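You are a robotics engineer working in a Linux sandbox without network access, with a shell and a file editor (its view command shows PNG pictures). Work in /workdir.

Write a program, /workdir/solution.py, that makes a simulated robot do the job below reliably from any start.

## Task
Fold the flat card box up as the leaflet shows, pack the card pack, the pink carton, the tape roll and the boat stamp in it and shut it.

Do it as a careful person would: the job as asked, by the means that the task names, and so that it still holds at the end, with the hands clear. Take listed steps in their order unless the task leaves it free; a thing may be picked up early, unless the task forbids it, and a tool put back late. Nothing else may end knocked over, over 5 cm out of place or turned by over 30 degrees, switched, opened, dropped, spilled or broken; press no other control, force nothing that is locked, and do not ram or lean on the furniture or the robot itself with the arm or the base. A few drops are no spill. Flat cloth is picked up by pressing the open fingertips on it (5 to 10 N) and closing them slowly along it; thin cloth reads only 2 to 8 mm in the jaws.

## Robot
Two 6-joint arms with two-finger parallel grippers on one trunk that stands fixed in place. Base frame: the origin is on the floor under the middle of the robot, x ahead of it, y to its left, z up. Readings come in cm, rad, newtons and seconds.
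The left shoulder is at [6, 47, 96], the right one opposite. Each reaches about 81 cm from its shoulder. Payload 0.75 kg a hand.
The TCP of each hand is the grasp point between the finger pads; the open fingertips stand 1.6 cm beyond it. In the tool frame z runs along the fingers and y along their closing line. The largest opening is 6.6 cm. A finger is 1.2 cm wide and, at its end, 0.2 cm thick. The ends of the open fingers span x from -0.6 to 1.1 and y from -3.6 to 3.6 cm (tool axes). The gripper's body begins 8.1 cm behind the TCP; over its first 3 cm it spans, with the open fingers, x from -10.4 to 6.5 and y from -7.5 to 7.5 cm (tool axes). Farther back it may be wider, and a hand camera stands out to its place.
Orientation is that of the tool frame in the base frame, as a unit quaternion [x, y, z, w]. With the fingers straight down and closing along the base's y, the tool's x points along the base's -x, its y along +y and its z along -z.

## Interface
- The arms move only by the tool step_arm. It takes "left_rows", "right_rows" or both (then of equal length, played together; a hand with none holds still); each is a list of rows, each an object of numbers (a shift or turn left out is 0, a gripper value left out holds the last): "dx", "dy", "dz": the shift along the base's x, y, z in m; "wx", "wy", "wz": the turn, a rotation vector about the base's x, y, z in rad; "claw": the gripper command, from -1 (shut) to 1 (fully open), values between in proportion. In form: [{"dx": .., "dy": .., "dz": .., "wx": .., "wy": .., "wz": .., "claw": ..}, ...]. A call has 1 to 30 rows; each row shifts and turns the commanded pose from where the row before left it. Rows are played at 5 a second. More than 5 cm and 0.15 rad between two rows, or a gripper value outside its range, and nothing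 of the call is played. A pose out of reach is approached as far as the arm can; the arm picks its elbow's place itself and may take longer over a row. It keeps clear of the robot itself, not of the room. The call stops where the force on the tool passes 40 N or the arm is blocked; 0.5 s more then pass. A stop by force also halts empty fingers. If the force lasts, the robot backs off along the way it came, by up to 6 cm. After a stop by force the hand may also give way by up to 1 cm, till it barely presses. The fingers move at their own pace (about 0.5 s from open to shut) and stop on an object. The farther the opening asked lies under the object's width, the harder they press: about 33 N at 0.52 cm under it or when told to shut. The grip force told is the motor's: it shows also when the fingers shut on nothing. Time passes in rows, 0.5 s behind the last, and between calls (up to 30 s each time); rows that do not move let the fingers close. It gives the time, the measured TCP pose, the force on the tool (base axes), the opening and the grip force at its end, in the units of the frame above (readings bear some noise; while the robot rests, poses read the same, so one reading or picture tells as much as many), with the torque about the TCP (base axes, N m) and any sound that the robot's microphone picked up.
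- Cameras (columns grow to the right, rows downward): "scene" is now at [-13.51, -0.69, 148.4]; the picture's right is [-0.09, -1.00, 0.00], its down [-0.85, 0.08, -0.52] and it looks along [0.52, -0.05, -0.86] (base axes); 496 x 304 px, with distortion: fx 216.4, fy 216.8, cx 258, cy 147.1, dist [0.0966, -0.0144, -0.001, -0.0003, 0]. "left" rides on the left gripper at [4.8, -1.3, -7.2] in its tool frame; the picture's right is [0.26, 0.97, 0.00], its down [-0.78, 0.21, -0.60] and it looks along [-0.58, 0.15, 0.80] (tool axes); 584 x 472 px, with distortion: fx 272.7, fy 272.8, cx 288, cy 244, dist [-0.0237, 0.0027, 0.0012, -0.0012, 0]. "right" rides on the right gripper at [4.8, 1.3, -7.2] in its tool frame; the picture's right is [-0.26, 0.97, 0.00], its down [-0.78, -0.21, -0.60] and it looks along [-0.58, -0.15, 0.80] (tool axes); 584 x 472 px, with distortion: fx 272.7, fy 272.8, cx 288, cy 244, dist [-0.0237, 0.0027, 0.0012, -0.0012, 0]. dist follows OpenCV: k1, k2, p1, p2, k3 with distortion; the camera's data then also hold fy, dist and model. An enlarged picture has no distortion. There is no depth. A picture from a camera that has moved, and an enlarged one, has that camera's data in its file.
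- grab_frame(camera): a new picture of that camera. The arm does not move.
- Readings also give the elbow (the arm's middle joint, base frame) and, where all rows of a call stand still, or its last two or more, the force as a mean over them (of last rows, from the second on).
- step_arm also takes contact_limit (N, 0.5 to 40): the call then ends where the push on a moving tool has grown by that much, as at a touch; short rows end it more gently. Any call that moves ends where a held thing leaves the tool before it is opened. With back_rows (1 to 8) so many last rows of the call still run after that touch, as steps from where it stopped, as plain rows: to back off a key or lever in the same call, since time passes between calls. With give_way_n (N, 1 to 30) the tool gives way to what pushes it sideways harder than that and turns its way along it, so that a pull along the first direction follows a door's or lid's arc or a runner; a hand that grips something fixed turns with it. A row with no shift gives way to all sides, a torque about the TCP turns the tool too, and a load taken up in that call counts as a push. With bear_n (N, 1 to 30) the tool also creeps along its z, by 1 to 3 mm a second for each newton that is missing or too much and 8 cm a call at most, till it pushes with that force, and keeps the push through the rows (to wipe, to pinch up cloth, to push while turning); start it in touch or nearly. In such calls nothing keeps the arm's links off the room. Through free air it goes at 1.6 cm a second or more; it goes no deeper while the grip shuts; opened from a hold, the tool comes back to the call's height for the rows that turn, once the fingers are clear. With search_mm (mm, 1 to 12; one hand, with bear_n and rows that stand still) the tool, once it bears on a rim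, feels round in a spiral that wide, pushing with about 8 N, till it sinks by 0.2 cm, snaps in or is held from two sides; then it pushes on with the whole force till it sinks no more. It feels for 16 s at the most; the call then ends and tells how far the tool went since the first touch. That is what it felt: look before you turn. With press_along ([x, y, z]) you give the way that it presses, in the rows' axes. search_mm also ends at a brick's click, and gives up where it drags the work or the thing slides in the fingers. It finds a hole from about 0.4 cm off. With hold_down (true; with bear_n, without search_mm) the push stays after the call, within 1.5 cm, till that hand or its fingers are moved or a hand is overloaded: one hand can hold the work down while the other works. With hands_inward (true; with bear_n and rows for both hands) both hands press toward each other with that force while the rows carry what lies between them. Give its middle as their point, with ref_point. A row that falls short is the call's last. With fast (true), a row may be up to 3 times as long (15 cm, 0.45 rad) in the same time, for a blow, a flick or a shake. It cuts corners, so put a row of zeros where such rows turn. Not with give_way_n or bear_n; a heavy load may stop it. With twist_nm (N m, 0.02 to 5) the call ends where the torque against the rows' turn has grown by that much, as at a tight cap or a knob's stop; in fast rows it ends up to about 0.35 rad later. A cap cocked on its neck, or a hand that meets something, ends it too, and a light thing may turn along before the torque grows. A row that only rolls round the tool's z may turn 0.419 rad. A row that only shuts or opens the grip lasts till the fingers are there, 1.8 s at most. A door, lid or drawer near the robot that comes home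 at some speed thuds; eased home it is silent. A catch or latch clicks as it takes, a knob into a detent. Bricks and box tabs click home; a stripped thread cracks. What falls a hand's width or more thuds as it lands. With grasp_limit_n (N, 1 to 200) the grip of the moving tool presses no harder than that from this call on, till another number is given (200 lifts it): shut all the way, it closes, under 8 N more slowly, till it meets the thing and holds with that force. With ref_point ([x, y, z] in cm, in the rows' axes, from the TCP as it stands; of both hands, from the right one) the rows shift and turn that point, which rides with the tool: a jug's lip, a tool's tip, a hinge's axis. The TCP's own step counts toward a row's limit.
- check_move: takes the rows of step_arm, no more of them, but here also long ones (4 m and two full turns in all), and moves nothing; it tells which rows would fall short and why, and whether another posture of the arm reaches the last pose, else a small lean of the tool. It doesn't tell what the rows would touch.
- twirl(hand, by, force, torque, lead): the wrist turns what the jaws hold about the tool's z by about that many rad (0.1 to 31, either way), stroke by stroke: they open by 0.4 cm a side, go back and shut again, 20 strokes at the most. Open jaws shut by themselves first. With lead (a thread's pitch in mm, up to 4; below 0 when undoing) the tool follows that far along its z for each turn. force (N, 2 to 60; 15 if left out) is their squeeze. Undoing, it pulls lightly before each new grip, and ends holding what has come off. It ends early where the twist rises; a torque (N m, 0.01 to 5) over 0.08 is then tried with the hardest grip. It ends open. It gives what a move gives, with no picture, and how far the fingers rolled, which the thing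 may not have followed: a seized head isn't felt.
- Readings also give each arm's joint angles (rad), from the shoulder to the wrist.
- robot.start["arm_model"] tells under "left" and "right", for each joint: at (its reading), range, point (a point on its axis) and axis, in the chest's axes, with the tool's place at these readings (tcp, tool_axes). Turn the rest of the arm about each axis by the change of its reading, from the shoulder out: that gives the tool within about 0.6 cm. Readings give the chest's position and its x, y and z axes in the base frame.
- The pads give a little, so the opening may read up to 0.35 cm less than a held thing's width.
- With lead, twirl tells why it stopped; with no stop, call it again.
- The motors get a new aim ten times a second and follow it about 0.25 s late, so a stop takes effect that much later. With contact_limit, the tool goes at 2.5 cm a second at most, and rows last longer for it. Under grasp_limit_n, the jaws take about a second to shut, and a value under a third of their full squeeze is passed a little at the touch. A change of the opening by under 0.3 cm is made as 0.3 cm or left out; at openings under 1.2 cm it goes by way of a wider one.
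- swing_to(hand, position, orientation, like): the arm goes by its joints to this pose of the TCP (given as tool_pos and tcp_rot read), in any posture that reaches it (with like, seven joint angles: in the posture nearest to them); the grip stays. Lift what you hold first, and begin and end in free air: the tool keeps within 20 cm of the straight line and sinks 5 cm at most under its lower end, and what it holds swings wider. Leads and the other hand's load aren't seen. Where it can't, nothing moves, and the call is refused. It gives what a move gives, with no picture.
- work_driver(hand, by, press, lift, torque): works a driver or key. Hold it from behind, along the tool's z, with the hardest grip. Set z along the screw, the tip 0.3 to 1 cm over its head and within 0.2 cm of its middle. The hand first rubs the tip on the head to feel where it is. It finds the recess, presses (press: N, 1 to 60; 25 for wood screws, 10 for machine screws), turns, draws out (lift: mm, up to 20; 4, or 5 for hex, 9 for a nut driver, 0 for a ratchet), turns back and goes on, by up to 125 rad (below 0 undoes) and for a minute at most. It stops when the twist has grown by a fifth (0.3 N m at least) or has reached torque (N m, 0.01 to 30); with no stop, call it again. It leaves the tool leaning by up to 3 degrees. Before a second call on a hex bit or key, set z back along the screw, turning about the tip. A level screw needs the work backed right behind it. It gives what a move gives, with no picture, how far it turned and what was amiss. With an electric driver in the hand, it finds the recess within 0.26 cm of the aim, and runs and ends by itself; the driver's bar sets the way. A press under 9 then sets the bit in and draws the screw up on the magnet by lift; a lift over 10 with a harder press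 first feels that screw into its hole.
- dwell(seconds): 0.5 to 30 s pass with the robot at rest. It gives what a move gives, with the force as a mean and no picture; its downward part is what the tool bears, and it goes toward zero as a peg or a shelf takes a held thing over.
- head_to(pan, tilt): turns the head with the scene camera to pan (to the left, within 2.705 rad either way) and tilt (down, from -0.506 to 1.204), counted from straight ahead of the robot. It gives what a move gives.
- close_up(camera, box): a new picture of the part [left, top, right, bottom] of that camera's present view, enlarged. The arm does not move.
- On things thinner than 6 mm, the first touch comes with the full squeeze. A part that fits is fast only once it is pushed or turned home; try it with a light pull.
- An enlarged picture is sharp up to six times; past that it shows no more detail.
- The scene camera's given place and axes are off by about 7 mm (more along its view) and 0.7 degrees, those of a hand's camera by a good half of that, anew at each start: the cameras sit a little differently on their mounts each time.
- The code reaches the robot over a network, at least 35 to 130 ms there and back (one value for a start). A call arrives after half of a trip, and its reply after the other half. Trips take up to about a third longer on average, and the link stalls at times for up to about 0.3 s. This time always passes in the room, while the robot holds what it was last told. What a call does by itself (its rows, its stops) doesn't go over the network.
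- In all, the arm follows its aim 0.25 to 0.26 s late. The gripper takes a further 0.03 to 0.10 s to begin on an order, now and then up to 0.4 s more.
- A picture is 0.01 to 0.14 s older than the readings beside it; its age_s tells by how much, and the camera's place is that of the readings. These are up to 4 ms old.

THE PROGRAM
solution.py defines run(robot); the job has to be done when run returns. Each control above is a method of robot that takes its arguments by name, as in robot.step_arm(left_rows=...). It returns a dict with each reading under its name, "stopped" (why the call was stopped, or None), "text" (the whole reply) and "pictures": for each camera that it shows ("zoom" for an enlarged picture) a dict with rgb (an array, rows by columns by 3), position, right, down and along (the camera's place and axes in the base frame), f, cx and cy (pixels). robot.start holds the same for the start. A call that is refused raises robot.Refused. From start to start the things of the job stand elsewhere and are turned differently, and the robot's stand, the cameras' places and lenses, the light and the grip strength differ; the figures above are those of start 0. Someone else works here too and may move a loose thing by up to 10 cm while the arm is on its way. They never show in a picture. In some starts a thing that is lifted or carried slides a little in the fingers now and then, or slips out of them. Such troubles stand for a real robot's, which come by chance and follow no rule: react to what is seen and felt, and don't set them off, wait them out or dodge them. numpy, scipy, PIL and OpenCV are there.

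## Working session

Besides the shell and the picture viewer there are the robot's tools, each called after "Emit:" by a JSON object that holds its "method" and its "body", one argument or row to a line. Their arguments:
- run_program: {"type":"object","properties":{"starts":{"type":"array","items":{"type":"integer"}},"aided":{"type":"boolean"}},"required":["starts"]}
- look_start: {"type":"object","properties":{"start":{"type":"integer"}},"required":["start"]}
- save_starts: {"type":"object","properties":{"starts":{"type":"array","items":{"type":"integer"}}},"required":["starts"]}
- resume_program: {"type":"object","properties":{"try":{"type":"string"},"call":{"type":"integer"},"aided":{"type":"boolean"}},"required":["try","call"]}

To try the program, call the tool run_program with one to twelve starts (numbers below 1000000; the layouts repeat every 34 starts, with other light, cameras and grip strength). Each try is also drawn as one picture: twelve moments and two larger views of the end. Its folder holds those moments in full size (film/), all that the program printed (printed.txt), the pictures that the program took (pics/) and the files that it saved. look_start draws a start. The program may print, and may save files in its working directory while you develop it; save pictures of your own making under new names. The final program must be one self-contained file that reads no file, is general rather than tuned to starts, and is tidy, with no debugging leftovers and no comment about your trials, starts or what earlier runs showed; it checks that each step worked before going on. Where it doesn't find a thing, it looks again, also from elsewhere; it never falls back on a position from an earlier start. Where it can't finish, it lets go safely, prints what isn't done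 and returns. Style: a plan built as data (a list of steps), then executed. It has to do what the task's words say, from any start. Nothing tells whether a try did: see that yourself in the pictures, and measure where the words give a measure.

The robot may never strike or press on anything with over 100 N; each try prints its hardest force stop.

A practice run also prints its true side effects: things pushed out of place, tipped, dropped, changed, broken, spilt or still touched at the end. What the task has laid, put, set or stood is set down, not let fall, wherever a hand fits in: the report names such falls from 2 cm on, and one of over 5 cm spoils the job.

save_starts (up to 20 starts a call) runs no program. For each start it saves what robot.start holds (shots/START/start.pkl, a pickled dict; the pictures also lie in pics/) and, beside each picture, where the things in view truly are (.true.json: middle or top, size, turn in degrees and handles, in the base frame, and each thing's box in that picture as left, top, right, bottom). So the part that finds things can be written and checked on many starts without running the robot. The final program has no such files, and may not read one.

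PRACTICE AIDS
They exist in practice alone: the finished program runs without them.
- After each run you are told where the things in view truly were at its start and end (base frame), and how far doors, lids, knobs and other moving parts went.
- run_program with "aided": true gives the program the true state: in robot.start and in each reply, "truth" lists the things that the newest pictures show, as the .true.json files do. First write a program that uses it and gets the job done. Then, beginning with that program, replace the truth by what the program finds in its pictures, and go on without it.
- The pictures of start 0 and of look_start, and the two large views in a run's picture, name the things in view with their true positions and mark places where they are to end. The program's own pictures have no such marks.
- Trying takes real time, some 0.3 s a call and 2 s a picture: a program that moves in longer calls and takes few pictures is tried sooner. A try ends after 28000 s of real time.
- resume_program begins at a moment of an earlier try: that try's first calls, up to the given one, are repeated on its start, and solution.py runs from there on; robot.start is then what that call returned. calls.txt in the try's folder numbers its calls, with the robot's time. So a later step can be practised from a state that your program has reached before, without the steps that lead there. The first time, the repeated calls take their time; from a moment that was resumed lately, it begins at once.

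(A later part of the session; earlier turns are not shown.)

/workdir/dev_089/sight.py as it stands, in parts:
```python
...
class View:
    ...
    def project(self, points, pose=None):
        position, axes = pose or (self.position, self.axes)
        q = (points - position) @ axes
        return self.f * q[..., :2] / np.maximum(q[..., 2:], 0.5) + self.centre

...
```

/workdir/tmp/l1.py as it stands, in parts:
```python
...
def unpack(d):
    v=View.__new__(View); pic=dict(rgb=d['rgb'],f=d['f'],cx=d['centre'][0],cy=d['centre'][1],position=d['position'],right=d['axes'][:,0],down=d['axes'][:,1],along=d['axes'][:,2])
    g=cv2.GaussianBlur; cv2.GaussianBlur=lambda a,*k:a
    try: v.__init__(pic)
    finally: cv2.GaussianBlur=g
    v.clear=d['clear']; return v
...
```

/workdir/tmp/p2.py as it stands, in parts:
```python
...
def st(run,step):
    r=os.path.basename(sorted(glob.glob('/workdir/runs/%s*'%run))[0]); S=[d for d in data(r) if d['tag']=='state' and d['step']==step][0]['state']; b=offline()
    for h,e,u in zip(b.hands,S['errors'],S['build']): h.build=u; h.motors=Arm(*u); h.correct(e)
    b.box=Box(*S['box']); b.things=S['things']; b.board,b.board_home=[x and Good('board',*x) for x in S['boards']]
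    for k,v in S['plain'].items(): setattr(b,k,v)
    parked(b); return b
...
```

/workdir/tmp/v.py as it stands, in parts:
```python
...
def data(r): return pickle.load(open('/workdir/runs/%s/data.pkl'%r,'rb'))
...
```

```bash
cd /workdir; cat dev/pack.py dev/moves.py; python3 tmp/bd.py 090; cat dev/d.py; cat tmp/q.py; cat lg.sh
```

```text
# ---------------------------------------------------------------- the goods

BOARD = 0.9                 # thickness of the board on which the goods lie
GOODS_BOARD = (17.0, 19.0, BOARD)
# size; place (u, v) in the box; the jaws' line there, from u; the jaws' possible lines on the thing, from its length
GOODS = {"card pack": ((7.0, 5.0, 1.6), (-3.0, -0.8), 90, (90,)),
         "pink carton": ((4.0, 4.0, 1.6), (4.0, 3.7), 0, (0, 90)),
         "tape roll": ((4.0, 4.0, 1.6), (4.2, -1.9), 0, range(0, 180, 15)),
         "boat stamp": ((3.6, 2.8, 1.7), (-2.8, 4.1), 0, (0,))}


class Good:
    """One of the things to pack: the middle of its underside, the heading of its length, and the face that is up."""

    def __init__(self, name, foot, yaw, face="top"):
        self.name, self.foot, self.yaw, self.face = name, np.array(foot, float), yaw, face
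        length, width, height = GOODS[name][0] if name in GOODS else GOODS_BOARD
        self.size = (length, height, width) if face == "side" else (length, width, height)

    def moved(self, foot, yaw):
        return Good(self.name, foot, yaw, self.face)

    def width(self, line):
        return self.size[line == 90]

    def dots(self):
        """Points of its upper face."""
        length, width, height = self.size
        outline = np.c_[oblong(-length / 2, length / 2, -width / 2, width / 2), np.zeros(4)]
        return self.foot + spread(outline, 1.0) @ about(UP, self.yaw).T + UP * height


def in_place(box, name):
    """The thing as it is to lie in the box."""
    return Good(name, box.point("floor", *GOODS[name][1], CARD / 2), box.yaw)


def beyond_walls(box, points):
    """How far points are outside the box's walls, seen from above; below zero inside."""
    local = np.abs((points - box.middle) @ box.axes)
    return np.maximum(local[..., 0] - HALF_U, local[..., 1] - HALF_V + CARD)


def stowed(box, good):
    """Whether a thing lies in the box and leaves room for the lid's wings and flap."""
    dots = (good.moved(good.foot, box.yaw if "roll" in good.name else good.yaw).dots() - box.middle) @ box.axes
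    return np.abs(dots[:, 0]).max() < 7.3 and -4.7 < dots[:, 1].min() and dots[:, 1].max() < HALF_V


def take_stroke(good, box):
    """Take a thing by its sides, carry it low over the wall and set it down at its place."""
    place = in_place(box, good.name).foot
    spare = 2.2 if beyond_walls(box, good.foot) > 0 else 1.0

    def make(line, lean, flip, half_turns):
        jaws = heading(good.yaw + line)
        back, slant = cross(jaws, UP), np.sin(np.radians(lean))
        R = leaning(jaws * flip, back * lean)
        hold = UP * (0.35 + 0.8 * abs(slant)) - back * 0.4 * slant
        spin = wrapped(box.yaw + GOODS[good.name][2] - good.yaw - line, 180) + 180 * half_turns

        def pose(t, height, width):
            F, foot = about(UP, spin * t), good.foot + (place - good.foot) * t
            return at(np.r_[foot[:2], height] + F @ hold, F @ R, width)
        wide, loose, high = min(OPEN, good.width(line) + spare), good.width(line) + 0.6, TABLE + WALL + 1.5
        return [pose(0, high, wide), pose(0, good.foot[2], wide)] + [pose(t, high, good.width(line)) for t in np.linspace(0, 1, 6)] + \
               [pose(1, place[2], loose), pose(1, high, loose)]
    return make


def take_settings(good, box):
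    """Jaws that would come down on a wall of the box, or close by it, cost much."""
    def on_wall(line):
        tips = [good.foot + side * heading(good.yaw + line) * (good.width(line) / 2 + 0.6) for side in (1, -1)]
        return max(0, 1 - np.abs(beyond_walls(box, np.array(tips))).min() / 2.5)
    return [(on_wall(line) / 2 + abs(lean) / 100 + abs(half_turns) / 10, (line, lean, flip, half_turns))
            for line in GOODS[good.name][3] for lean in (0, 10, -10, 20, -20, 30, -30, 38, -38) for flip in (1, -1) for half_turns in (-1, 0, 1)]


def drag_stroke(hand, good, shift, spin):
    """Both fingertips bear on a thing's top and draw it along and round, leaning as the reach needs."""
    def make(u, v, width, more, flip):
        tops = {t: good.foot + shift * t + about(UP, good.yaw + spin * t) @ (u, v, good.size[2]) for t in np.linspace(0, 1, 8)}
        axes = [(top, natural(hand, top, flip + spin * (t - 0.5), more)) for t, top in tops.items()]
        return [at(top + UP * 0.8 * np.hypot(*R[:2, 2]), R, width) for top, R in axes]
    return make


def drag_settings(good, shift, spin):
    """A thing turns as it is drawn along, and the more so the farther beside its middle the fingers bear."""
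    offsets, widths = ((0,), (good.size[1] - 1.8,)) if good.name in GOODS else ((0, 1.5, -1.5, 3.5, -3.5, 6, -6), (6, 2))
    per_u, per_v, _ = 0.22 * about(UP, -good.yaw) @ cross(shift, UP)
    return [(abs(per_u * u + per_v * v - spin) / 60 + np.hypot(u, v) / 60 + (width < 3) / 10 + abs(more) / 100, (u, v, width, more, flip))
            for u in offsets for v in offsets for width in widths if max(abs(u), abs(v)) + width / 2 <= 7
            for more in (-4, 3, 10) for flip in (0, 180)]


# ---------------------------------------------------------------- plain moves

PARK = {"left": np.array([29.0, 37.0, 96.0]), "right": np.array([28.0, -33.0, 96.0])}
WORK = np.array([35.0, 5.0, TABLE])      # the middle of the place where both hands reach


def natural(hand, point, spin=0.0, more=0.0):
    """Tool axes that lean toward the shoulder only as far as the reach needs, and so many degrees more."""
    back = (hand.arm.shoulder - point) * (1, 1, 0)
    lean = np.clip((np.linalg.norm(back) - 55) * 2.6 + more, 0, 45)
    return leaning(about(UP, spin) @ cross(back, UP), unit(back) * lean)


def park(bot):
    """Both hands go out of the scene camera's way and turn their own cameras to the work; the higher one first, if it can."""
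    def go(hand):
        place = PARK[hand.side]
        away = unit((place - WORK) * (1, 1, 0))
        if np.linalg.norm(hand.pose[0] - place) > 3:
            travel(hand, (place, leaning(cross(away, UP), away * 36), OPEN), bot.box)

    lower, higher = sorted(bot.hands, key=lambda hand: hand.pose[0][2])
    with suppress(Trouble):
        go(higher)
    go(lower)
    go(higher)


def lead(hand, way, step=0.8, free=False):
    """Follow the poses; where the opening changes much, the hand waits for its fingers."""
    poses, width = [], hand.aim[2]
    for pose in way:
        poses += [pose] * (3 if abs(pose[2] - width) > 1.4 else 1)
        width = pose[2]
    if hand.move(poses, step, 0.08, free):
        raise Trouble(f"the {hand.side} hand was stopped")


def seize(hand, way):
    """Follow the poses, the last of which shuts the jaws on card."""
    lead(hand, way)
    if not 0.1 < hand.opening < 1.3:
        raise Trouble(f"the card isn't in the {hand.side} hand's jaws")


def nudge(hand, pose, rows=1):
    """Go to a pose while the jaws work on card, which may slip in them or keep the arm from going all the way."""
    for _ in range(3):
        stopped = hand.move([pose] * (3 if abs(pose[2] - hand.aim[2]) > 1.4 else rows), 0.9, 0.08)
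        if not stopped:
            break
        if "held thing" not in stopped and "out of reach" not in stopped:
            raise Trouble(f"the {hand.side} hand was stopped")


def knead(hand, way, rows=2):
    """Follow the poses one by one, each from where the hand has truly got to."""
    for pose in way:
        nudge(hand, pose, rows)
        hand.resume()


def urge(hand, way, most=0.07, near=0.45):
    """Follow the poses against a resistance: the command runs ahead by what the hand falls short."""
    for pose in way:
        for _ in range(3):
            nudge(hand, pose)
            hand.push = np.clip(hand.push + 0.8 * (hand.arm.joints(*pose[:2]) - hand.q), -most, most)
            if np.linalg.norm(hand.pose[0] - pose[0]) < near:
                break


def ease(hand):
    """Take the push out of the command."""
    hand.push, hand.aim = np.zeros(6), (*hand.pose, hand.aim[2])


def settle(hand, pose):
    for _ in range(4):
        lead(hand, [pose], 1.0, True)
        if np.linalg.norm(hand.pose[0] - pose[0]) < 0.15:
            break


def hover(hand, pose, box, height=6.0):
    travel(hand, hand.arm.reined(shifted(pose, UP * height)), box)


def alight(hand, pose):
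    lead(hand, [shifted(pose, UP * 2)], 3.0, True)
    settle(hand, pose)


def bear(hand, newtons, direction=-UP, rows=10, **options):
    """Creep on till the fingertips push that hard in this direction."""
    beyond = hand.arm.give(hand.q, direction * (newtons + 3))
    hand.bot.step({hand: STILL * rows}, bear_n=newtons, press_along=unit(beyond).tolist(), **options)
    hand.command = (hand.command[0] + beyond, hand.command[1])


def pin(hand, pose, newtons=14):
    """From above the pose, set the fingertips down and keep them pushing."""
    alight(hand, shifted(pose, UP * 0.6))
    bear(hand, newtons, hold_down=True)


def rise(hand, by=7.0, way=None):
    """Draw the hand off; card that has been caught on a finger may slip from it."""
    p, R = hand.pose
    way = unit(UP - R[:, 2]) if way is None else way
    poses = [(p + way * d, R, hand.aim[2]) for d in (0.1, 0.5, 1.2)] + [hand.arm.reined((p + way * by, R, hand.aim[2]))]
    if hand.move(poses, 3.0, 0.08, True):
        lead(hand, poses[-1:], 3.0, True)


def draw(bot, ways, newtons, rows=12):
    """The hands bear on what lies under them and draw it over the table along their ways."""
    for hand, way in ways.items():
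        alight(hand, shifted(way[0], UP * 0.6))

    def play(rows):
        if bot.step(rows, bear_n=newtons, press_along=[0, 0, -1]):
            raise Trouble("the hands were stopped")

    play(dict.fromkeys(ways, STILL * rows))
    offs = {hand: hand.pose[0] - way[0][0] for hand, way in ways.items()}
    for first in (1, -1):
        play({hand: hand.rows([shifted(pose, offs[hand]) for pose in way[first:]]) for hand, way in ways.items()})
    for hand in ways:
        rise(hand)


def let_go(bot):
    """Whatever the hands are at: open them a little and draw them up and back, gripping ones first."""
    for hand in sorted(bot.hands, key=lambda hand: -hand.opening):
        p, R = hand.pose
        if p[2] < TABLE + 21:
            ease(hand)
            width, way = min(OPEN, hand.opening + 3), unit(UP - 2 * R[:, 2])
            for pose in [(p, R, width)] * 2 + [(p + way, R, width)] + [hand.arm.reined((p + way * d, R, width)) for d in (4, 8)]:
                with suppress(Trouble):
                    hand.move([pose, pose], 1.5)
090_start171 ['step 0 n 72 3.6']
090_start172 ['step 0 n 68 4.1', 'step 0 n 69 2.1', 'step 0 n 70 0.9']
090_start173 ['step 0 n 73 3.0', 'step 0 n 74 1.4']
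090_start174 ['step 0 n 70 5.0', 'step 0 n 71 1.9']
090_start175 ['step 0 n 69 0.9', 'step 0 n 70 0.9', 'step 0 n 71 0.6']
090_start176 ['step 0 n 71 1.6', 'step 0 n 72 3.5']
090_start177 ['step 0 n 70 2.3', 'step 0 n 71 0.6']
090_start178 ['step 0 n 71 6.3', 'step 0 n 72 1.2']
090_start179 ['step 0 n 69 2.7', 'step 0 n 70 0.5', 'step 0 n 94 0.6']
090_start180 ['step 0 n 71 14.7', 'step 0 n 72 1.0']
090_start181 ['step 0 n 70 3.0', 'step 0 n 71 1.6']
090_start200 ['step 0 n 70 11.3', 'step 0 n 71 3.8', 'step 0 n 72 1.3']

_lead=lead; DROPPED=[]
def lead(hand,way,step=0.8,free=False):
    import sys
    f=sys._getframe(1); b=hand.bot
    rng=np.random.default_rng(int(abs(b.board_home.foot.sum())*1000) if b.board_home else 0); which,gap=[0,0,0,1,2,3,3][rng.integers(7)],rng.uniform(-3,3)
    if f.f_code.co_name=='pack' and len(way)==6 and not DROPPED and f.f_locals['name']==list(GOODS)[which]:
        DROPPED.append(1); poses=list(between(way,0.3,0.08))
        k=next((i for i,p in enumerate(poses) if beyond_walls(b.box,p[0]+TIP*p[1][:,2])<gap),len(poses)-1)
        _lead(hand,[way[0],poses[k]],2.0,True); knead(hand,[(*hand.pose,min(OPEN,hand.opening+0.9))],4)
        T=TRUTH[f.f_locals['name']]; log('  DROP',b.n,f.f_locals['name'],'%.1f'%gap,(np.array(T['centre'])-b.box.middle)@b.box.axes,T.get('tilt'))
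        raise Trouble('dev drop')
    return _lead(hand,way,step,free)

_bt=board_turned
def board_turned(b):
    k=int(abs(b.board_home.foot.sum())*4)%3-1
    return wrapped(_bt(b)+(24*k if 'lid' in b.done else 0),180)
exec(open('/workdir/tmp/p2.py').read())
import re
def one(s):
    f='089_start%d'%s; m=re.search(r'DROP (\d+) (\w+ \w+)',open('/workdir/runs/'+f+'/log.txt').read()); n,name=int(m.group(1)),m.group(2); D=data(f); b=st(f,21)
    k=[i for i,d in enumerate(D) if d['tag']=='look' and d['n']>n][0]; b.box=Box(*D[k]['box']); T=D[k]['truth'][name]; out='%d %s tilt %s'%(s,name,T['tilt'])
    G=[]
    for d in D[k+1:]:
        if d['tag']=='look': break
        if d['tag']=='good' and d['name']==name: G.append(d)
    for d,around in zip(G[:4],(b.board.foot,b.box.middle)*2):
        v=unpack(d['views'][0]); out+='\n    '
        for thing,face in PRINTS:
            if thing==name:
                sc,g=search_good(b,v,name,face,around); out+=' %s %.2f err %.1f |'%(face,sc,np.linalg.norm(g.foot+UP*g.size[2]/2-T['centre']))
    return out
from multiprocessing import Pool
with Pool(2) as p:
    for l in p.imap(one,(160,162,163,165,167,169,170)): print(l,flush=True)
d=/workdir/runs/$1; [ -d $d ] || d=$(ls -d /workdir/runs/${1}* | head -1); cat $d/log.txt | grep -v "stops so far\|confirm\|board 0\|cost 0.00$" | cut -c1-${2:-150}
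```

```bash
cd /workdir; grep -n "board\|drag\|STEP draw\|STEP put\|STEP pack\|TROUBLE" runs/090_start200/log.txt | cut -c1-190 | head -80; cat tmp/bd.py; cat dev/dbg.py
```

```text
7:   board 0.74 [48.75  2.   74.  ] 108
8:STEP draw the board with the goods out of the way 54
10:   board 0.75 [49.  2. 74.] 108
11:   board 0.75 [48.75  2.   74.  ] 108
12:   board 0.75 [48.75  2.   74.  ] 108
14:   board 0.75 [48.75  2.   74.  ] 108
16:   board 0.75 [48.75  2.   74.  ] 108
18:   board 0.75 [48.75  2.   74.  ] 108
20:   drag [  9.25 -11.     0.  ] -0.0 [0.22 0.   0.  ] ((-1.5, 0, 2, 3, 0), None)
21:   board 0.70 [ 58.   -11.25  74.  ] 104
152:STEP draw the board with the goods nearer 961
154:   board 0.70 [ 58.   -11.25  74.  ] 108
155:   board 0.70 [ 58.   -11.25  74.  ] 108
156:   board 0.70 [ 58.   -11.25  74.  ] 108
158:   board 0.70 [ 58.   -11.25  74.  ] 108
160:   board 0.70 [ 58.   -11.25  74.  ] 108
162:   board 0.70 [ 58.   -11.25  74.  ] 108
164:   drag [-8. -2.  0.] -0.0 [0.17 0.   0.  ] ((0, 0, 2, 3, 0), None)
165:   board 0.66 [ 49.25 -13.5   74.  ] 108
167:STEP pack the card pack 987
169:   board 0.67 [ 49.25 -13.5   74.  ] 108
172:   drag [-2.45 -2.01  0.  ] 0.0 [0.03 0.   0.  ] ((0, 0, 3.2, 3, 0), None)
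173:   board 0.67 [ 46.75 -15.25  74.  ] 108
180:   board 0.73 [ 46.75 -15.25  74.  ] 108
182:STEP pack the pink carton 1035
184:   board 0.73 [ 46.75 -15.25  74.  ] 108
191:   board 0.73 [ 47.   -15.25  74.  ] 108
196:STEP pack the tape roll 1078
198:   board 0.73 [ 47.   -15.25  74.  ] 108
205:   board 0.81 [ 47.   -15.25  74.  ] 108
207:STEP pack the boat stamp 1110
209:   board 0.81 [ 47.   -15.25  74.  ] 108
217:  TROUBLE the boat stamp isn't in the jaws
220:STEP pack the boat stamp 1141
226:   board 0.81 [ 47.   -15.25  74.  ] 108
234:  TROUBLE the boat stamp isn't in the jaws
236:STEP pack the boat stamp 1186
238:   board 0.82 [ 47.   -15.25  74.  ] 108
247:  TROUBLE the left hand was stopped
249:STEP pack the boat stamp 1216
251:   board 0.82 [ 47.   -15.25  74.  ] 108
257:  TROUBLE there is no room for the hands
259:STEP pack the boat stamp 1230
261:   board 0.82 [ 47.   -15.25  74.  ] 108
267:  TROUBLE there is no room for the hands
269:STEP pack the boat stamp 1244
271:   board 0.82 [ 47.   -15.25  74.  ] 108
277:  TROUBLE there is no room for the hands
279:  TROUBLE every try to pack the boat stamp has failed
280:STEP push the box off the board's place 1258
281:  TROUBLE the box isn't shut
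283:STEP push the box off the board's place 1261
284:  TROUBLE the box isn't shut
286:STEP push the box off the board's place 1264
287:  TROUBLE the box isn't shut
289:STEP push the box off the board's place 1267
290:  TROUBLE the box isn't shut
292:STEP push the box off the board's place 1270
293:  TROUBLE the box isn't shut
295:STEP push the box off the board's place 1273
296:  TROUBLE the box isn't shut
298:  TROUBLE every try to push the box off the board's place has failed
exec(open('/workdir/tmp/v.py').read())
import glob
for f in sorted(sum([glob.glob('/workdir/runs/%s_*'%a) for a in sys.argv[1:]],[])):
    r=os.path.basename(f)
    if not os.path.exists(f+'/data.pkl'): continue
    D=data(r); last=None; step=None; out=[]
    S=[d for d in D if d['tag']=='state']
    for d in D:
        if d['tag']=='state': step=d['step']; continue
        t=d.get('truth',{}).get('tape roll')
        if t and (step or 0)<19:
            p=np.array(t['centre'][:2])
            if last is not None and np.linalg.norm(p-last)>0.5: out.append('step %s n %s %.1f'%(step,d.get('n'),np.linalg.norm(p-last)))
            if last is None or np.linalg.norm(p-last)>0.5: last=p
    print(r,out,flush=True)


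import pickle, time, traceback
np.set_printoptions(precision=2, suppress=True, linewidth=200, legacy='1.25')
LOG=open('log.txt','w'); DATA=[]; TRUTH={}; FRESH=set(); T0=time.time(); VERBOSE=[0]; SPENT={}
def log(*a): print(*a,file=LOG,flush=True)
def note(r):
    if r.get('truth'): FRESH.clear()
    for t in r.get('truth') or []: n=t['name'].replace('flat card box ',''); TRUTH[n]=t; FRESH.add(n)
_call=Bot.call; Bot.n=0
def call(self,name,**k):
    t=time.time(); r=_call(self,name,**k); note(r); self.n+=1; u=SPENT.setdefault(name,[0,0]); u[0]+=1; u[1]+=time.time()-t
    if r.get('stopped'): log('   STOP',self.n,r['stopped'][:90])
    for k_ in r:
        if 'allow' not in k_ and 'so far' not in k_ and 'heard' not in k_ and not k_.startswith(('left_','right_','chest','head','time','pict','text','truth','stopped')) and name=='step_arm': log('   KEY',self.n,k_[:40],str(r[k_])[:110])
    for line in r.get('text','').split('\n'):
        if 'heard' in line: log('   SOUND',self.n,line[:100])
    if name=='step_arm':
        DATA.append(dict(tag='move',n=self.n,truth=dict(TRUTH),stop=r.get('stopped'),hands={h.side:dict(aim=h.aim,pose=h.pose,w=h.opening,grip=h.grip,force=h.force) for h in self.hands if h.side+'_rows' in k},box=self.box and (self.box.middle,self.box.axes,self.box.angles)))
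    return r
Bot.call=call
Hand.grip=property(lambda h:h.bot.last[h.side+"_finger_force"]); Hand.force=property(lambda h:np.array(h.bot.last[h.side+"_force"],float))
SHORT={k:''.join(w[0] for w in k.split()) for k in CREASES}; SHORT['lid']='lid'; SHORT['lid flap']='flap'
def pack_view(v): return dict(rgb=v.rgb.astype(np.uint8),clear=v.clear.copy(),f=v.f,centre=v.centre,position=v.position,axes=v.axes)
def keep_data(tag,data,box): DATA.append(dict(tag=tag,data=data,box=(box.middle,box.axes,box.angles),truth=dict(TRUTH)))
def state(b):
    return dict(errors=[h.errors for h in b.hands],sag=[SAG for h in b.hands],band=[h.band for h in b.hands],build=[h.build for h in b.hands],
        box=(b.box.middle,b.box.axes,b.box.angles),things=b.things,boards=[x and (x.foot,x.yaw) for x in (b.board,b.board_home)],
        plain={k:getattr(b,k) for k in ('scene_shift','scene_turn','inward','edge','wall','clicks')},packed=sorted(b.done))
OFF=[None]
def note_look(b,views,guesses,loose,X):
    DATA.append(dict(tag='look',n=b.n,views=[pack_view(v) for v in views],guesses=[(g.middle,g.axes,g.angles) for g in guesses],loose=loose,box=(X.middle,X.axes,X.angles),truth=dict(TRUTH)))
    T=TRUTH.get('flat card box'); e=''
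    if T: e='err %s %.0f'%(np.round((X.middle-T['centre'])[:2],1),wrapped(X.yaw-T['yaw']))+(' TILT %s'%T['tilt'] if T['tilt']>1 else '')
    ang=' '.join('%s:%d'%(SHORT[k],round(X.angles[k]))+('(%d)'%round(TRUTH[k]['now']) if k in TRUTH and abs(TRUTH[k]['now']-X.angles[k])>3.5 else '') for k in CREASES if k in loose or (k in TRUTH and abs(TRUTH[k]['now']-X.angles[k])>8))
    log('  look',b.n,'%.2f'%agreement(views,X),np.round(X.middle[:2],1),'%.0f'%X.yaw,e,ang)
def note_good(b,view,score,g):
    T=TRUTH.get(g.name); e='err %s %.0f'%(np.round(g.foot+UP*g.size[2]/2-T['centre'],1),wrapped(g.yaw-T['yaw'],90)) if T else ''
    log('   good',b.n,g.name,'%.2f'%score,np.round(g.foot,1),round(g.yaw),e)
    if view: DATA.append(dict(tag='good',views=[pack_view(view)],truth=dict(TRUTH),name=g.name))
def shot(b):
    if VERBOSE[0]:
        v=scene(b,b.box.dots(),3); DATA.append(dict(tag='busy',n=b.n,views=[pack_view(v)],truth=dict(TRUTH)))
def work(b,step):
    for c in step.action(b,b.box,*step.arguments): log('   cost %.2f'%c,*(CHOSE if c else ()))
_perform=perform
def perform(b,step,*a):
    if "TRIES" in globals(): a=(TRIES,)
    if 'LAST' in globals() and not 'N' in vars(b) and (PLAN+TIDYING).index(step)>LAST or b.last['time_s']>4200: raise Trouble('dev stop')
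    DATA.append(dict(tag='state',n=b.n,step=(PLAN+TIDYING).index(step),state=state(b))); _perform(b,step,*a)
_run=run
def resume(robot,S,first,last,N0):
    robot.start.setdefault("arm_model",MODEL); b=Bot(robot); note(robot.start); b.n=b.N=N0
    for h,e,s,d,u in zip(b.hands,S['errors'],S['sag'],S['band'],S['build']):
        h.build=(np.array(u[0]),np.array(u[1])); h.motors=Arm(*h.build); h.band=np.array(d); h.correct(np.array(e)); h.restart()
    b.box=Box(*S['box']); b.things=np.array(S['things']); b.board,b.board_home=[x and Good('board',*x) for x in S['boards']]; b.done=set(S['packed'])
    for k,v in S['plain'].items(): setattr(b,k,np.array(v) if isinstance(v,list) else v)
    scene(b)
    if 'job' in globals(): return job(b)
    for step in (PLAN+TIDYING)[first:last]: perform(b,step)
def run(robot):
    try:
        if 'RESUME' in globals() and robot.start['time_s']>1: resume(robot,*RESUME[min(RESUME,key=lambda t:abs(t-robot.start['time_s']))])
        else: _run(robot)
    except Exception: log(traceback.format_exc()[-900:])
    finally:
        log('end',round(time.time()-T0),'cpu',round(time.process_time()),{k:(a,round(b)) for k,(a,b) in SPENT.items()}); pickle.dump(DATA,open('data.pkl','wb'))
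MODEL={"left": {"point": [[6.0, 47.0, -4.81], [6.0, 47.0, 0.0], [6.0, 47.0, 0.0], [18.39, 34.64, 25.08], [32.44, 20.62, 22.64], [39.47, 13.61, 21.42], [39.38, 13.74, 10.95]], "tcp": [39.31, 13.86, 1.45]}, "right": {"point": [[6.0, -47.0, -4.8], [6.0, -47.0, 0.0], [6.0, -47.0, 0.0], [4.34, -45.46, 30.5], [18.59, -58.69, 25.8], [25.71, -65.31, 23.46], [25.54, -65.18, 12.98]], "tcp": [25.38, -65.07, 3.49]}}
```

```bash
cd /workdir; ./lg.sh 090_start172 170 | grep -n -B6 -A3 "TROUBLE" | head -120
```

```text
28-  look 174 0.70 [35.4  7.2] -54 err [0.2 0.2] -0 rs:50 rfe:-1 rbe:6(0) ls:21
29-   cost 0.18 [0.08 0.1  0.  ] ((3, 30, 25, 0, -1), (-3, 4, 15, 90, 135))
30-  look 210 0.74 [34.9  7.7] -55 err [0.3 0.1] -1 rs:89 rfe:-39 rbe:-40 ls:21
31-STEP stand up the left side 210
32-   cost 0.35 [0.25 0.1  0.  ] ((0, 15, 25, 15, 1), (3, -4, 15, 270, 45))
33-   STOP 235 stopped in row 1 (left hand): the force on the tool passed its limit at 40 N (the readings
34:  TROUBLE the left hand was stopped
35-  look 252 0.79 [34.4  7. ] -55 err [0.2 0.1] -0 rs:89 ls:91 lfe:-38 lbe:-40
36-STEP fold in the right front ear 252
37-   cost 0.05 [0.   0.05 0.  ] ((0, 0, 1), (-5, 10, 0, 0, 135))
--
127-STEP pack the boat stamp 958
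128-   good 960 boat stamp 0.95 [ 49.3 -27.6  74.9] 315 err [-0.   0.2  0. ] 3
129-   options [(0.2, 'right', (0, 10, -1, 0))] -10.193925224328595
130-   good 963 boat stamp 0.94 [ 49.5 -27.7  74.9] 315 err [0.2 0.1 0. ] 3
131-   good 963 boat stamp 0.50 [ 47.8 -28.1  74.9] 306 err [-1.5 -0.3  0. ] -6
132-  DROP 968 boat stamp -3.0 [ 1.18 -4.73  1.56] 90
133:  TROUBLE dev drop
134-  look 977 0.71 [35.   2.2] -7 err [0.2 0. ] -0 
135-STEP pack the boat stamp 977
136-  look 991 0.71 [34.6  1.8] -8 err [0.2 0.1] -0 
137-   good 994 boat stamp 0.83 [35.3 -3.  74.3] 168 err [ 0.2  0.1 -0. ] 0
138-   options [(0.3, 'left', (0, 10, 1, 0)), (0.33, 'right', (0, -10, 1, 0))] -4.803427204997121
139-   good 998 boat stamp 0.81 [35.3 -3.  74.3] 168 err [ 0.2  0.1 -0. ] 0
140-   good 998 boat stamp 0.29 [33.8 -4.4 74.3] 171 err [-1.3 -1.3 -0. ] 3
141-   STOP 1000 stopped in row 4 (left hand): the force on the tool passed its limit at 40 N (the readings
142:  TROUBLE the left hand was stopped
143-  look 1010 0.69 [35.7  0.2] -10 err [0.2 0.1] 0 wt:86(94) iw:94(85)
144-STEP pack the boat stamp 1010
145-   good 1012 boat stamp 0.79 [35.9 -4.5 74.3] 168 err [ 0.1  0.2 -0. ] 2
146-   options [(0.35, 'left', (0, 20, -1, 0)), (0.26, 'right', (0, -10, 1, 0))] -5.661373258940621
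147-   good 1015 boat stamp 0.82 [36.  -4.5 74.3] 168 err [ 0.2  0.2 -0. ] 2
148-   good 1015 boat stamp 0.15 [34.4 -5.9 74.3] 180 err [-1.4 -1.2 -0. ] 14
149:  TROUBLE the box has moved
150-  look 1042 0.69 [35.5 -1. ] -12 err [0.2 0.1] -1 wt:86(94) iw:94(85)
151-STEP pack the boat stamp 1042
152-   carry left 0.00 2 2
--
204-   good 1216 boat stamp 0.76 [33.6  6.2 74.3] 165 err [ 0.1  0.2 -0. ] 1
205-   good 1219 boat stamp 0.95 [33.9  8.  74.3] 342 err [ 0.4  2.  -0. ] -2
206-   options [(0.41, 'left', (0, 0, 1, 0)), (0.62, 'right', (0, 20, -1, 0))] -9.556796192567525
207-   good 1225 boat stamp 0.86 [34.3  8.7 74.3] 342 err [ 0.8  2.7 -0. ] -2
208-   good 1225 boat stamp 0.56 [32.4  7.8 74.3] 354 err [-1.1  1.8 -0. ] 10
209-   STOP 1227 stopped in row 3 (left hand): the force on the tool passed its limit at 59 N (the readings
210:  TROUBLE the left hand was stopped
211-  look 1237 0.65 [34.8  1.7] -16 err [0.2 0.1] -1 wt:86(94) iw:94(85)
212-   good 1239 card pack 0.96 [31.7  2.4 74.3] 351 err [ 0.2  0.2 -0. ] 1
213-   good 1241 pink carton 0.68 [39.   4.9 74.3] 72 err [ 0.1  0.1 -0. ] -1
--
230-   good 1280 boat stamp 0.77 [33.5  6.2 74.3] 165 err [ 0.2  0.1 -0. ] 1
231-   good 1283 boat stamp 0.95 [33.7  8.  74.3] 342 err [ 0.4  1.9 -0. ] -2
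232-   options [(0.41, 'left', (0, 0, 1, 0)), (0.62, 'right', (0, 20, -1, 0))] -9.671702852782907
233-   good 1289 boat stamp 0.86 [34.1  8.8 74.3] 342 err [ 0.8  2.7 -0. ] -2
234-   good 1289 boat stamp 0.48 [33.3  7.7 74.3] 345 err [ 0.   1.6 -0. ] 1
235-   STOP 1291 stopped in row 3 (left hand): the force on the tool passed its limit at 59 N (the readings
236:  TROUBLE the left hand was stopped
237-  look 1301 0.65 [34.7  1.8] -15 err [0.2 0.1] 0 wt:86(94) iw:94(85)
238-   good 1303 card pack 0.97 [31.6  2.3 74.3] 351 err [ 0.1  0.1 -0. ] 0
239-   good 1305 pink carton 0.73 [38.9  5.  74.3] 342 err [ 0.1  0.1 -0. ] -2
```

```bash
cd /workdir; ./lg.sh 090_start172 170 | sed -n 150,275p; sed -n 160,218p runs/090_start200/log.txt | cut -c1-170
```

```text
  look 1042 0.69 [35.5 -1. ] -12 err [0.2 0.1] -1 wt:86(94) iw:94(85)
STEP pack the boat stamp 1042
   carry left 0.00 2 2
  look 1057 0.70 [34.9  1.6] -16 err [0.1 0.1] -0 wt:86(94) iw:94(85)
   good 1060 boat stamp 0.82 [34.7 -2.8 74.3] 159 err [ 0.1  0.2 -0. ] -2
   options [(0.23, 'left', (0, 10, 1, 0)), (0.3, 'right', (0, -10, 1, 0))] -4.943823784240195
   good 1064 boat stamp 0.83 [34.7 -2.8 74.3] 159 err [ 0.1  0.2 -0. ] -2
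   good 1064 boat stamp 0.39 [33.3 -4.2 74.3] 165 err [-1.3 -1.2 -0. ] 4
  look 1090 0.69 [35.   1.6] -16 err [0.3 0.1] -0 wt:86(94) iw:94(85)
   good 1092 boat stamp 0.76 [33.1  6.3 74.3] 165 err [ 0.2  0.1 -0. ] 1
   good 1093 boat stamp 0.76 [33.1  6.3 74.3] 165 err [ 0.2  0.1 -0. ] 1
   good 1096 boat stamp 0.96 [33.1  6.4 74.3] 165 err [ 0.2  0.2 -0. ] 1
   good 1100 card pack 0.97 [31.8  2.3 74.3] 348 err [ 0.2  0.2 -0. ] -1
   good 1102 pink carton 0.75 [39.2  4.8 74.3] 342 err [ 0.1  0.1 -0. ] 0
   good 1103 pink carton 0.75 [39.2  4.8 74.3] 342 err [ 0.1  0.1 -0. ] 0
   good 1106 pink carton 0.82 [39.2  4.9 74.3] 342 err [ 0.1  0.2 -0. ] 0
   good 1110 tape roll 0.84 [38.7  0.3 74.3] 0 err [ 0.2  0.1 -0. ] -17
   good 1112 boat stamp 0.76 [33.1  6.3 74.3] 165 err [ 0.2  0.1 -0. ] 1
   good 1113 boat stamp 0.76 [33.1  6.3 74.3] 165 err [ 0.2  0.1 -0. ] 1
   good 1116 boat stamp 0.92 [33.3  8.2 74.3] 342 err [ 0.4  2.  -0. ] -2
STEP set the goods clear of the lid 1118
   good 1120 card pack 0.97 [31.8  2.3 74.3] 348 err [ 0.2  0.2 -0. ] -1
   good 1122 pink carton 0.74 [39.2  4.8 74.3] 342 err [ 0.1  0.1 -0. ] 0
   good 1123 pink carton 0.74 [39.2  4.8 74.3] 342 err [ 0.1  0.1 -0. ] 0
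   good 1126 pink carton 0.81 [39.1  4.9 74.3] 342 err [ 0.   0.2 -0. ] 0
   good 1130 tape roll 0.84 [38.7  0.3 74.3] 0 err [ 0.2  0.1 -0. ] -17
   good 1132 boat stamp 0.75 [33.1  6.3 74.3] 165 err [ 0.2  0.1 -0. ] 1
   good 1133 boat stamp 0.75 [33.1  6.3 74.3] 165 err [ 0.2  0.1 -0. ] 1
   good 1136 boat stamp 0.92 [33.4  8.1 74.3] 342 err [ 0.5  1.9 -0. ] -2
   good 1140 boat stamp 0.75 [33.1  6.3 74.3] 165 err [ 0.2  0.1 -0. ] 1
   good 1141 boat stamp 0.75 [33.1  6.3 74.3] 165 err [ 0.2  0.1 -0. ] 1
   good 1144 boat stamp 0.96 [33.   6.5 74.3] 165 err [ 0.1  0.3 -0. ] 1
   options [(0.07, 'left', (0, 0, 1, 0)), (0.25, 'right', (0, -10, 1, 0))] -8.76608570468391
   good 1150 boat stamp 0.81 [33.1  6.3 74.3] 165 err [ 0.2  0.1 -0. ] 1
   good 1150 boat stamp 0.22 [31.6  5.  74.3] 162 err [-1.3 -1.2 -0. ] -2
  look 1173 0.70 [34.9  1.6] -16 err [0.2 0.1] -0 wt:86(94) iw:94(85)
   good 1175 card pack 0.97 [31.9  2.3 74.3] 348 err [ 0.3  0.2 -0. ] -1
   good 1177 pink carton 0.74 [39.2  4.8 74.3] 342 err [ 0.1  0.1 -0. ] 0
   good 1178 pink carton 0.74 [39.2  4.8 74.3] 342 err [ 0.1  0.1 -0. ] 0
   good 1181 pink carton 0.83 [39.2  4.9 74.3] 342 err [ 0.1  0.2 -0. ] 0
   good 1185 tape roll 0.83 [38.7  0.3 74.3] 0 err [ 0.2  0.1 -0. ] -17
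   good 1187 boat stamp 0.77 [33.6  6.2 74.3] 162 err [ 0.1  0.2 -0. ] -2
   good 1188 boat stamp 0.77 [33.6  6.2 74.3] 162 err [ 0.1  0.2 -0. ] -2
   good 1191 boat stamp 0.95 [33.9  8.  74.3] 342 err [ 0.4  2.  -0. ] -2
STEP set the goods clear of the lid 1193
   good 1195 card pack 0.97 [31.9  2.3 74.3] 348 err [ 0.3  0.2 -0. ] -1
   good 1197 pink carton 0.74 [39.2  4.8 74.3] 342 err [ 0.1  0.1 -0. ] 0
   good 1198 pink carton 0.74 [39.2  4.8 74.3] 342 err [ 0.1  0.1 -0. ] 0
   good 1201 pink carton 0.82 [39.1  4.9 74.3] 342 err [ 0.   0.2 -0. ] 0
   good 1205 tape roll 0.83 [38.7  0.3 74.3] 0 err [ 0.2  0.1 -0. ] -17
   good 1207 boat stamp 0.76 [33.6  6.2 74.3] 165 err [ 0.1  0.2 -0. ] 1
   good 1208 boat stamp 0.76 [33.6  6.2 74.3] 165 err [ 0.1  0.2 -0. ] 1
   good 1211 boat stamp 0.95 [34.   8.  74.3] 342 err [ 0.5  2.  -0. ] -2
   good 1215 boat stamp 0.76 [33.6  6.2 74.3] 165 err [ 0.1  0.2 -0. ] 1
   good 1216 boat stamp 0.76 [33.6  6.2 74.3] 165 err [ 0.1  0.2 -0. ] 1
   good 1219 boat stamp 0.95 [33.9  8.  74.3] 342 err [ 0.4  2.  -0. ] -2
   options [(0.41, 'left', (0, 0, 1, 0)), (0.62, 'right', (0, 20, -1, 0))] -9.556796192567525
   good 1225 boat stamp 0.86 [34.3  8.7 74.3] 342 err [ 0.8  2.7 -0. ] -2
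   good 1225 boat stamp 0.56 [32.4  7.8 74.3] 354 err [-1.1  1.8 -0. ] 10
   STOP 1227 stopped in row 3 (left hand): the force on the tool passed its limit at 59 N (the readings
  TROUBLE the left hand was stopped
  look 1237 0.65 [34.8  1.7] -16 err [0.2 0.1] -1 wt:86(94) iw:94(85)
   good 1239 card pack 0.96 [31.7  2.4 74.3] 351 err [ 0.2  0.2 -0. ] 1
   good 1241 pink carton 0.68 [39.   4.9 74.3] 72 err [ 0.1  0.1 -0. ] -1
   good 1242 pink carton 0.68 [39.   4.9 74.3] 72 err [ 0.1  0.1 -0. ] -1
   good 1245 pink carton 0.82 [39.   5.  74.3] 342 err [ 0.1  0.2 -0. ] -1
   good 1249 tape roll 0.84 [38.6  0.5 74.3] 0 err [ 0.2  0.2 -0. ] -18
   good 1251 boat stamp 0.77 [33.5  6.2 74.3] 165 err [ 0.2  0.1 -0. ] 1
   good 1252 boat stamp 0.77 [33.5  6.2 74.3] 165 err [ 0.2  0.1 -0. ] 1
   good 1255 boat stamp 0.95 [33.9  8.  74.3] 342 err [ 0.6  1.9 -0. ] -2
STEP set the goods clear of the lid 1257
   good 1259 card pack 0.96 [31.7  2.4 74.3] 351 err [ 0.2  0.2 -0. ] 1
   good 1261 pink carton 0.68 [39.   4.9 74.3] 72 err [ 0.1  0.1 -0. ] -1
   good 1262 pink carton 0.68 [39.   4.9 74.3] 72 err [ 0.1  0.1 -0. ] -1
   good 1265 pink carton 0.80 [39.   5.1 74.3] 342 err [ 0.1  0.3 -0. ] -1
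   good 1269 tape roll 0.84 [38.6  0.5 74.3] 0 err [ 0.2  0.2 -0. ] -18
   good 1271 boat stamp 0.77 [33.5  6.2 74.3] 165 err [ 0.2  0.1 -0. ] 1
   good 1272 boat stamp 0.77 [33.5  6.2 74.3] 165 err [ 0.2  0.1 -0. ] 1
   good 1275 boat stamp 0.94 [33.8  8.  74.3] 342 err [ 0.5  1.9 -0. ] -2
   good 1279 boat stamp 0.77 [33.5  6.2 74.3] 165 err [ 0.2  0.1 -0. ] 1
   good 1280 boat stamp 0.77 [33.5  6.2 74.3] 165 err [ 0.2  0.1 -0. ] 1
   good 1283 boat stamp 0.95 [33.7  8.  74.3] 342 err [ 0.4  1.9 -0. ] -2
   options [(0.41, 'left', (0, 0, 1, 0)), (0.62, 'right', (0, 20, -1, 0))] -9.671702852782907
   good 1289 boat stamp 0.86 [34.1  8.8 74.3] 342 err [ 0.8  2.7 -0. ] -2
   good 1289 boat stamp 0.48 [33.3  7.7 74.3] 345 err [ 0.   1.6 -0. ] 1
   STOP 1291 stopped in row 3 (left hand): the force on the tool passed its limit at 59 N (the readings
  TROUBLE the left hand was stopped
  look 1301 0.65 [34.7  1.8] -15 err [0.2 0.1] 0 wt:86(94) iw:94(85)
   good 1303 card pack 0.97 [31.6  2.3 74.3] 351 err [ 0.1  0.1 -0. ] 0
   good 1305 pink carton 0.73 [38.9  5.  74.3] 342 err [ 0.1  0.1 -0. ] -2
   good 1306 pink carton 0.73 [38.9  5.  74.3] 342 err [ 0.1  0.1 -0. ] -2
   good 1309 pink carton 0.81 [38.9  5.2 74.3] 342 err [ 0.1  0.3 -0. ] -2
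   good 1313 tape roll 0.85 [38.6  0.5 74.3] 0 err [ 0.2  0.1 -0. ] -19
   good 1315 boat stamp 0.80 [33.4  6.3 74.3] 165 err [ 0.2  0.1 -0. ] 0
STEP shut the lid 1315
   cost 0.31 [0.   0.22 0.3 ] ((), (0, 26, 15, 1))
  look 1341 0.61 [34.8  2.1] -14 err [0.3 0.1] -0 wt:86(94) iw:94(85) bw:89 lid:68 flap:59
  look 1351 0.67 [34.8  2.1] -14 err [0.2 0.2] -0 wt:86(94) iw:94(85) bw:91 lid:67 flap:57(61)
   play 0.22753459318131913
  look 1374 0.77 [34.6  1.4] -15 err [0.2 0.1] -0 wt:86(94) iw:94(85) bw:87 lid:95 flap:84
STEP press the lid home 1374
  look 1390 0.77 [34.5  1.4] -15 err [0.2 0.1] -0 wt:86(94) iw:94(85) bw:87 lid:96
STEP put the board back 1390
   drag [ 7.25 13.    0.  ] -0.0 [0.06 0.   0.  ] ((0, 0, 6, 3, 0), None)
  look 1405 0.77 [34.5  1.4] -15 err [0.2 0.1] -0 wt:86(94) iw:94(85)
end 3144 cpu 293 {'step_arm': (961, 2384), 'head_to': (1, 1), 'grab_frame': (282, 284), 'close_up': (161, 121)}
   board 0.70 [ 58.   -11.25  74.  ] 108
   good 969 tape roll 0.87 [52.6 -8.6 74.9] 0 err [-0.3  0.   0. ] -15
   board 0.70 [ 58.   -11.25  74.  ] 108
   good 971 boat stamp 0.96 [ 54.8 -16.8  74.9] 297 err [-0.3 -0.   0. ] 2
   drag [-8. -2.  0.] -0.0 [0.17 0.   0.  ] ((0, 0, 2, 3, 0), None)
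   board 0.66 [ 49.25 -13.5   74.  ] 108
  look 987 0.70 [37.9  5.2] -15 err [-0.4  0. ] 0 
STEP pack the card pack 987
   cost 0.00
   board 0.67 [ 49.25 -13.5   74.  ] 108
   good 989 card pack 0.98 [52.8 -8.5 74.9] 291 err [-0.3  0.   0. ] 0
   options [(0.85, 'right', (90, 20, -1, -1))] 3.166949080971065
   drag [-2.45 -2.01  0.  ] 0.0 [0.03 0.   0.  ] ((0, 0, 3.2, 3, 0), None)
   board 0.67 [ 46.75 -15.25  74.  ] 108
   good 1004 card pack 0.98 [ 50.1 -10.8  74.9] 291 err [-0.3  0.   0. ] -1
   options [(0.63, 'right', (90, -10, 1, 0))] -0.3856469754370906
   good 1008 card pack 0.94 [ 49.9 -10.7  74.9] 291 err [-0.5  0.1  0. ] -1
   good 1008 card pack 0.20 [49.5 -9.3 74.9] 303 err [-0.9  1.5  0. ] 11
   confirm 0.62
  look 1033 0.69 [37.8  5.1] -14 err [-0.4 -0. ] -0 
   board 0.73 [ 46.75 -15.25  74.  ] 108
   good 1035 card pack 0.98 [34.7  5.1 74.3] 345 err [-0.4  0.  -0. ] -1
STEP pack the pink carton 1035
   cost 0.00
   board 0.73 [ 46.75 -15.25  74.  ] 108
   good 1037 pink carton 0.94 [ 53.2 -19.   74.9] 282 err [-0.3  0.   0. ] 1
   options [(0.57, 'right', (0, 30, -1, 0))] -2.5397097901432346
   good 1041 pink carton 0.93 [ 53.1 -19.   74.9] 282 err [-0.4  0.   0. ] 1
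   good 1041 pink carton 0.85 [ 53.1 -19.1  74.9] 282 err [-0.4 -0.1  0. ] 1
   confirm 0.66
  look 1067 0.68 [37.8  5. ] -14 err [-0.4 -0.1] -0 
   board 0.73 [ 47.   -15.25  74.  ] 108
   good 1069 pink carton 0.72 [42.4  8.2 74.3] 345 err [-0.5  0.1 -0. ] -1
   good 1070 pink carton 0.72 [42.4  8.2 74.3] 345 err [-0.5  0.1 -0. ] -1
   good 1073 pink carton 0.77 [42.4  8.2 74.3] 345 err [-0.5  0.1 -0. ] -1
   good 1077 pink carton 0.77 [42.4  8.2 74.3] 345 err [-0.5  0.1 -0. ] -1
STEP pack the tape roll 1078
   cost 0.00
   board 0.73 [ 47.   -15.25  74.  ] 108
   good 1080 tape roll 0.88 [ 41.2 -12.9  74.9] 0 err [-0.3 -0.1  0. ] -18
   options [(0.66, 'left', (30, -38, 1, 0)), (0.2, 'right', (0, 20, 1, 0))] -8.456135054152021
   good 1084 tape roll 0.90 [ 41.1 -12.8  74.9] 0 err [-0.4  0.   0. ] -18
   good 1084 tape roll 0.44 [ 41.1 -12.8  74.9] 0 err [-0.4  0.   0. ] -18
   confirm 0.62
  look 1108 0.67 [37.9  4.9] -14 err [-0.5 -0.1] 0 
   board 0.81 [ 47.   -15.25  74.  ] 108
   good 1110 tape roll 0.86 [41.4  1.9 74.3] 0 err [-0.4  0.  -0. ] -4
STEP pack the boat stamp 1110
   cost 0.00
   board 0.81 [ 47.   -15.25  74.  ] 108
   good 1112 boat stamp 0.64 [44.7 -7.  74. ] 198 err [ 0.6 13.9 -0.9] -10
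   good 1113 boat stamp 0.67 [49.6 13.7 74. ] 171 err [ 5.5 34.6 -0.9] -37
   good 1115 boat stamp 0.67 [49.6 13.7 74. ] 171 err [ 5.5 34.6 -0.9] -37
   good 1119 boat stamp 0.72 [43.7 -1.8 74.3] 99 err [-0.4 19.1 -0.6] -19
   options [(0.98, 'left', (0, -30, 1, 0)), (0.72, 'right', (0, -20, 1, 0))] 1.4026440356530046
   good 1125 boat stamp 0.66 [43.5 -1.5 74.3] 99 err [-0.6 19.4 -0.6] -19
   good 1125 boat stamp 0.26 [43.8 -0.3 74.3] 87 err [-0.3 20.6 -0.6] -31
  TROUBLE the boat stamp isn't in the jaws
   STOP 1132 stopped in row 1 (right hand): the force on the tool passed its limit at 45 N (the reading
```

```bash
cd /workdir; cat tmp/p2.py; cat > tmp/q2.py <<'E'
exec(open('/workdir/tmp/p2.py').read())
from PIL import Image, ImageDraw
f='090_start172'; D=data(f); b=st(f,25)
G=[d for d in D if d['tag']=='good' and d['name']=='boat stamp']
ims=[]
for d in G[-8:]:
    v=unpack(d['views'][0]); T=d['truth']['boat stamp']; px=v.project(np.array([T['centre']]))[0]
    s=v.f/np.linalg.norm(v.position-T['centre'])*7
    im=Image.fromarray(np.uint8(v.rgb)).crop((int(px[0]-s),int(px[1]-s),int(px[0]+s),int(px[1]+s))).resize((330,330))
    ims.append(im)
W=Image.new('RGB',(1320,660))
for i,im in enumerate(ims): W.paste(im,(330*(i%4),330*(i//4)))
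W.save('/workdir/tmp/q2.png')
E
python3 tmp/q2.py
```

```text
# offline bot from a saved state: st(run,step)
import os; os.environ['MODS']='core box sight calib room pack spot plan fold moves looks steps main'
exec(open('/workdir/tmp/l1.py').read())
def log(*a): print(*a)
def PRESSES(s): return 15
class Rb: pass
def offline(i=1):
    s,T=start(i); rb=Rb(); rb.start=dict(s); b=Bot(rb); return b
def put(h,pose):
    p,R=h.motors.pose(h.arm.joints(*pose[:2])); L=h.bot.last; L[h.side+'_tool_pos']=p; L[h.side+'_tcp_rot']=Rotation.from_matrix(R).as_quat(); h.restart()
def parked(b):
    for h in b.hands:
        away=unit((PARK[h.side]-WORK)*(1,1,0)); put(h,(PARK[h.side],leaning(cross(away,UP),away*36)))
def st(run,step):
    r=os.path.basename(sorted(glob.glob('/workdir/runs/%s*'%run))[0]); S=[d for d in data(r) if d['tag']=='state' and d['step']==step][0]['state']; b=offline()
    for h,e,u in zip(b.hands,S['errors'],S['build']): h.build=u; h.motors=Arm(*u); h.correct(e)
    b.box=Box(*S['box']); b.things=S['things']; b.board,b.board_home=[x and Good('board',*x) for x in S['boards']]
    for k,v in S['plain'].items(): setattr(b,k,v)
    parked(b); return b
def station(b,s):
    along=cross(b.inward,UP); m=b.inward*(b.edge+s.inset)+along*s.along+UP*(TABLE+CARD/2)
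    return fitted_in(b,b.box.moved(m,np.degrees(np.arctan2(along[1],along[0]))+s.yaw))
```

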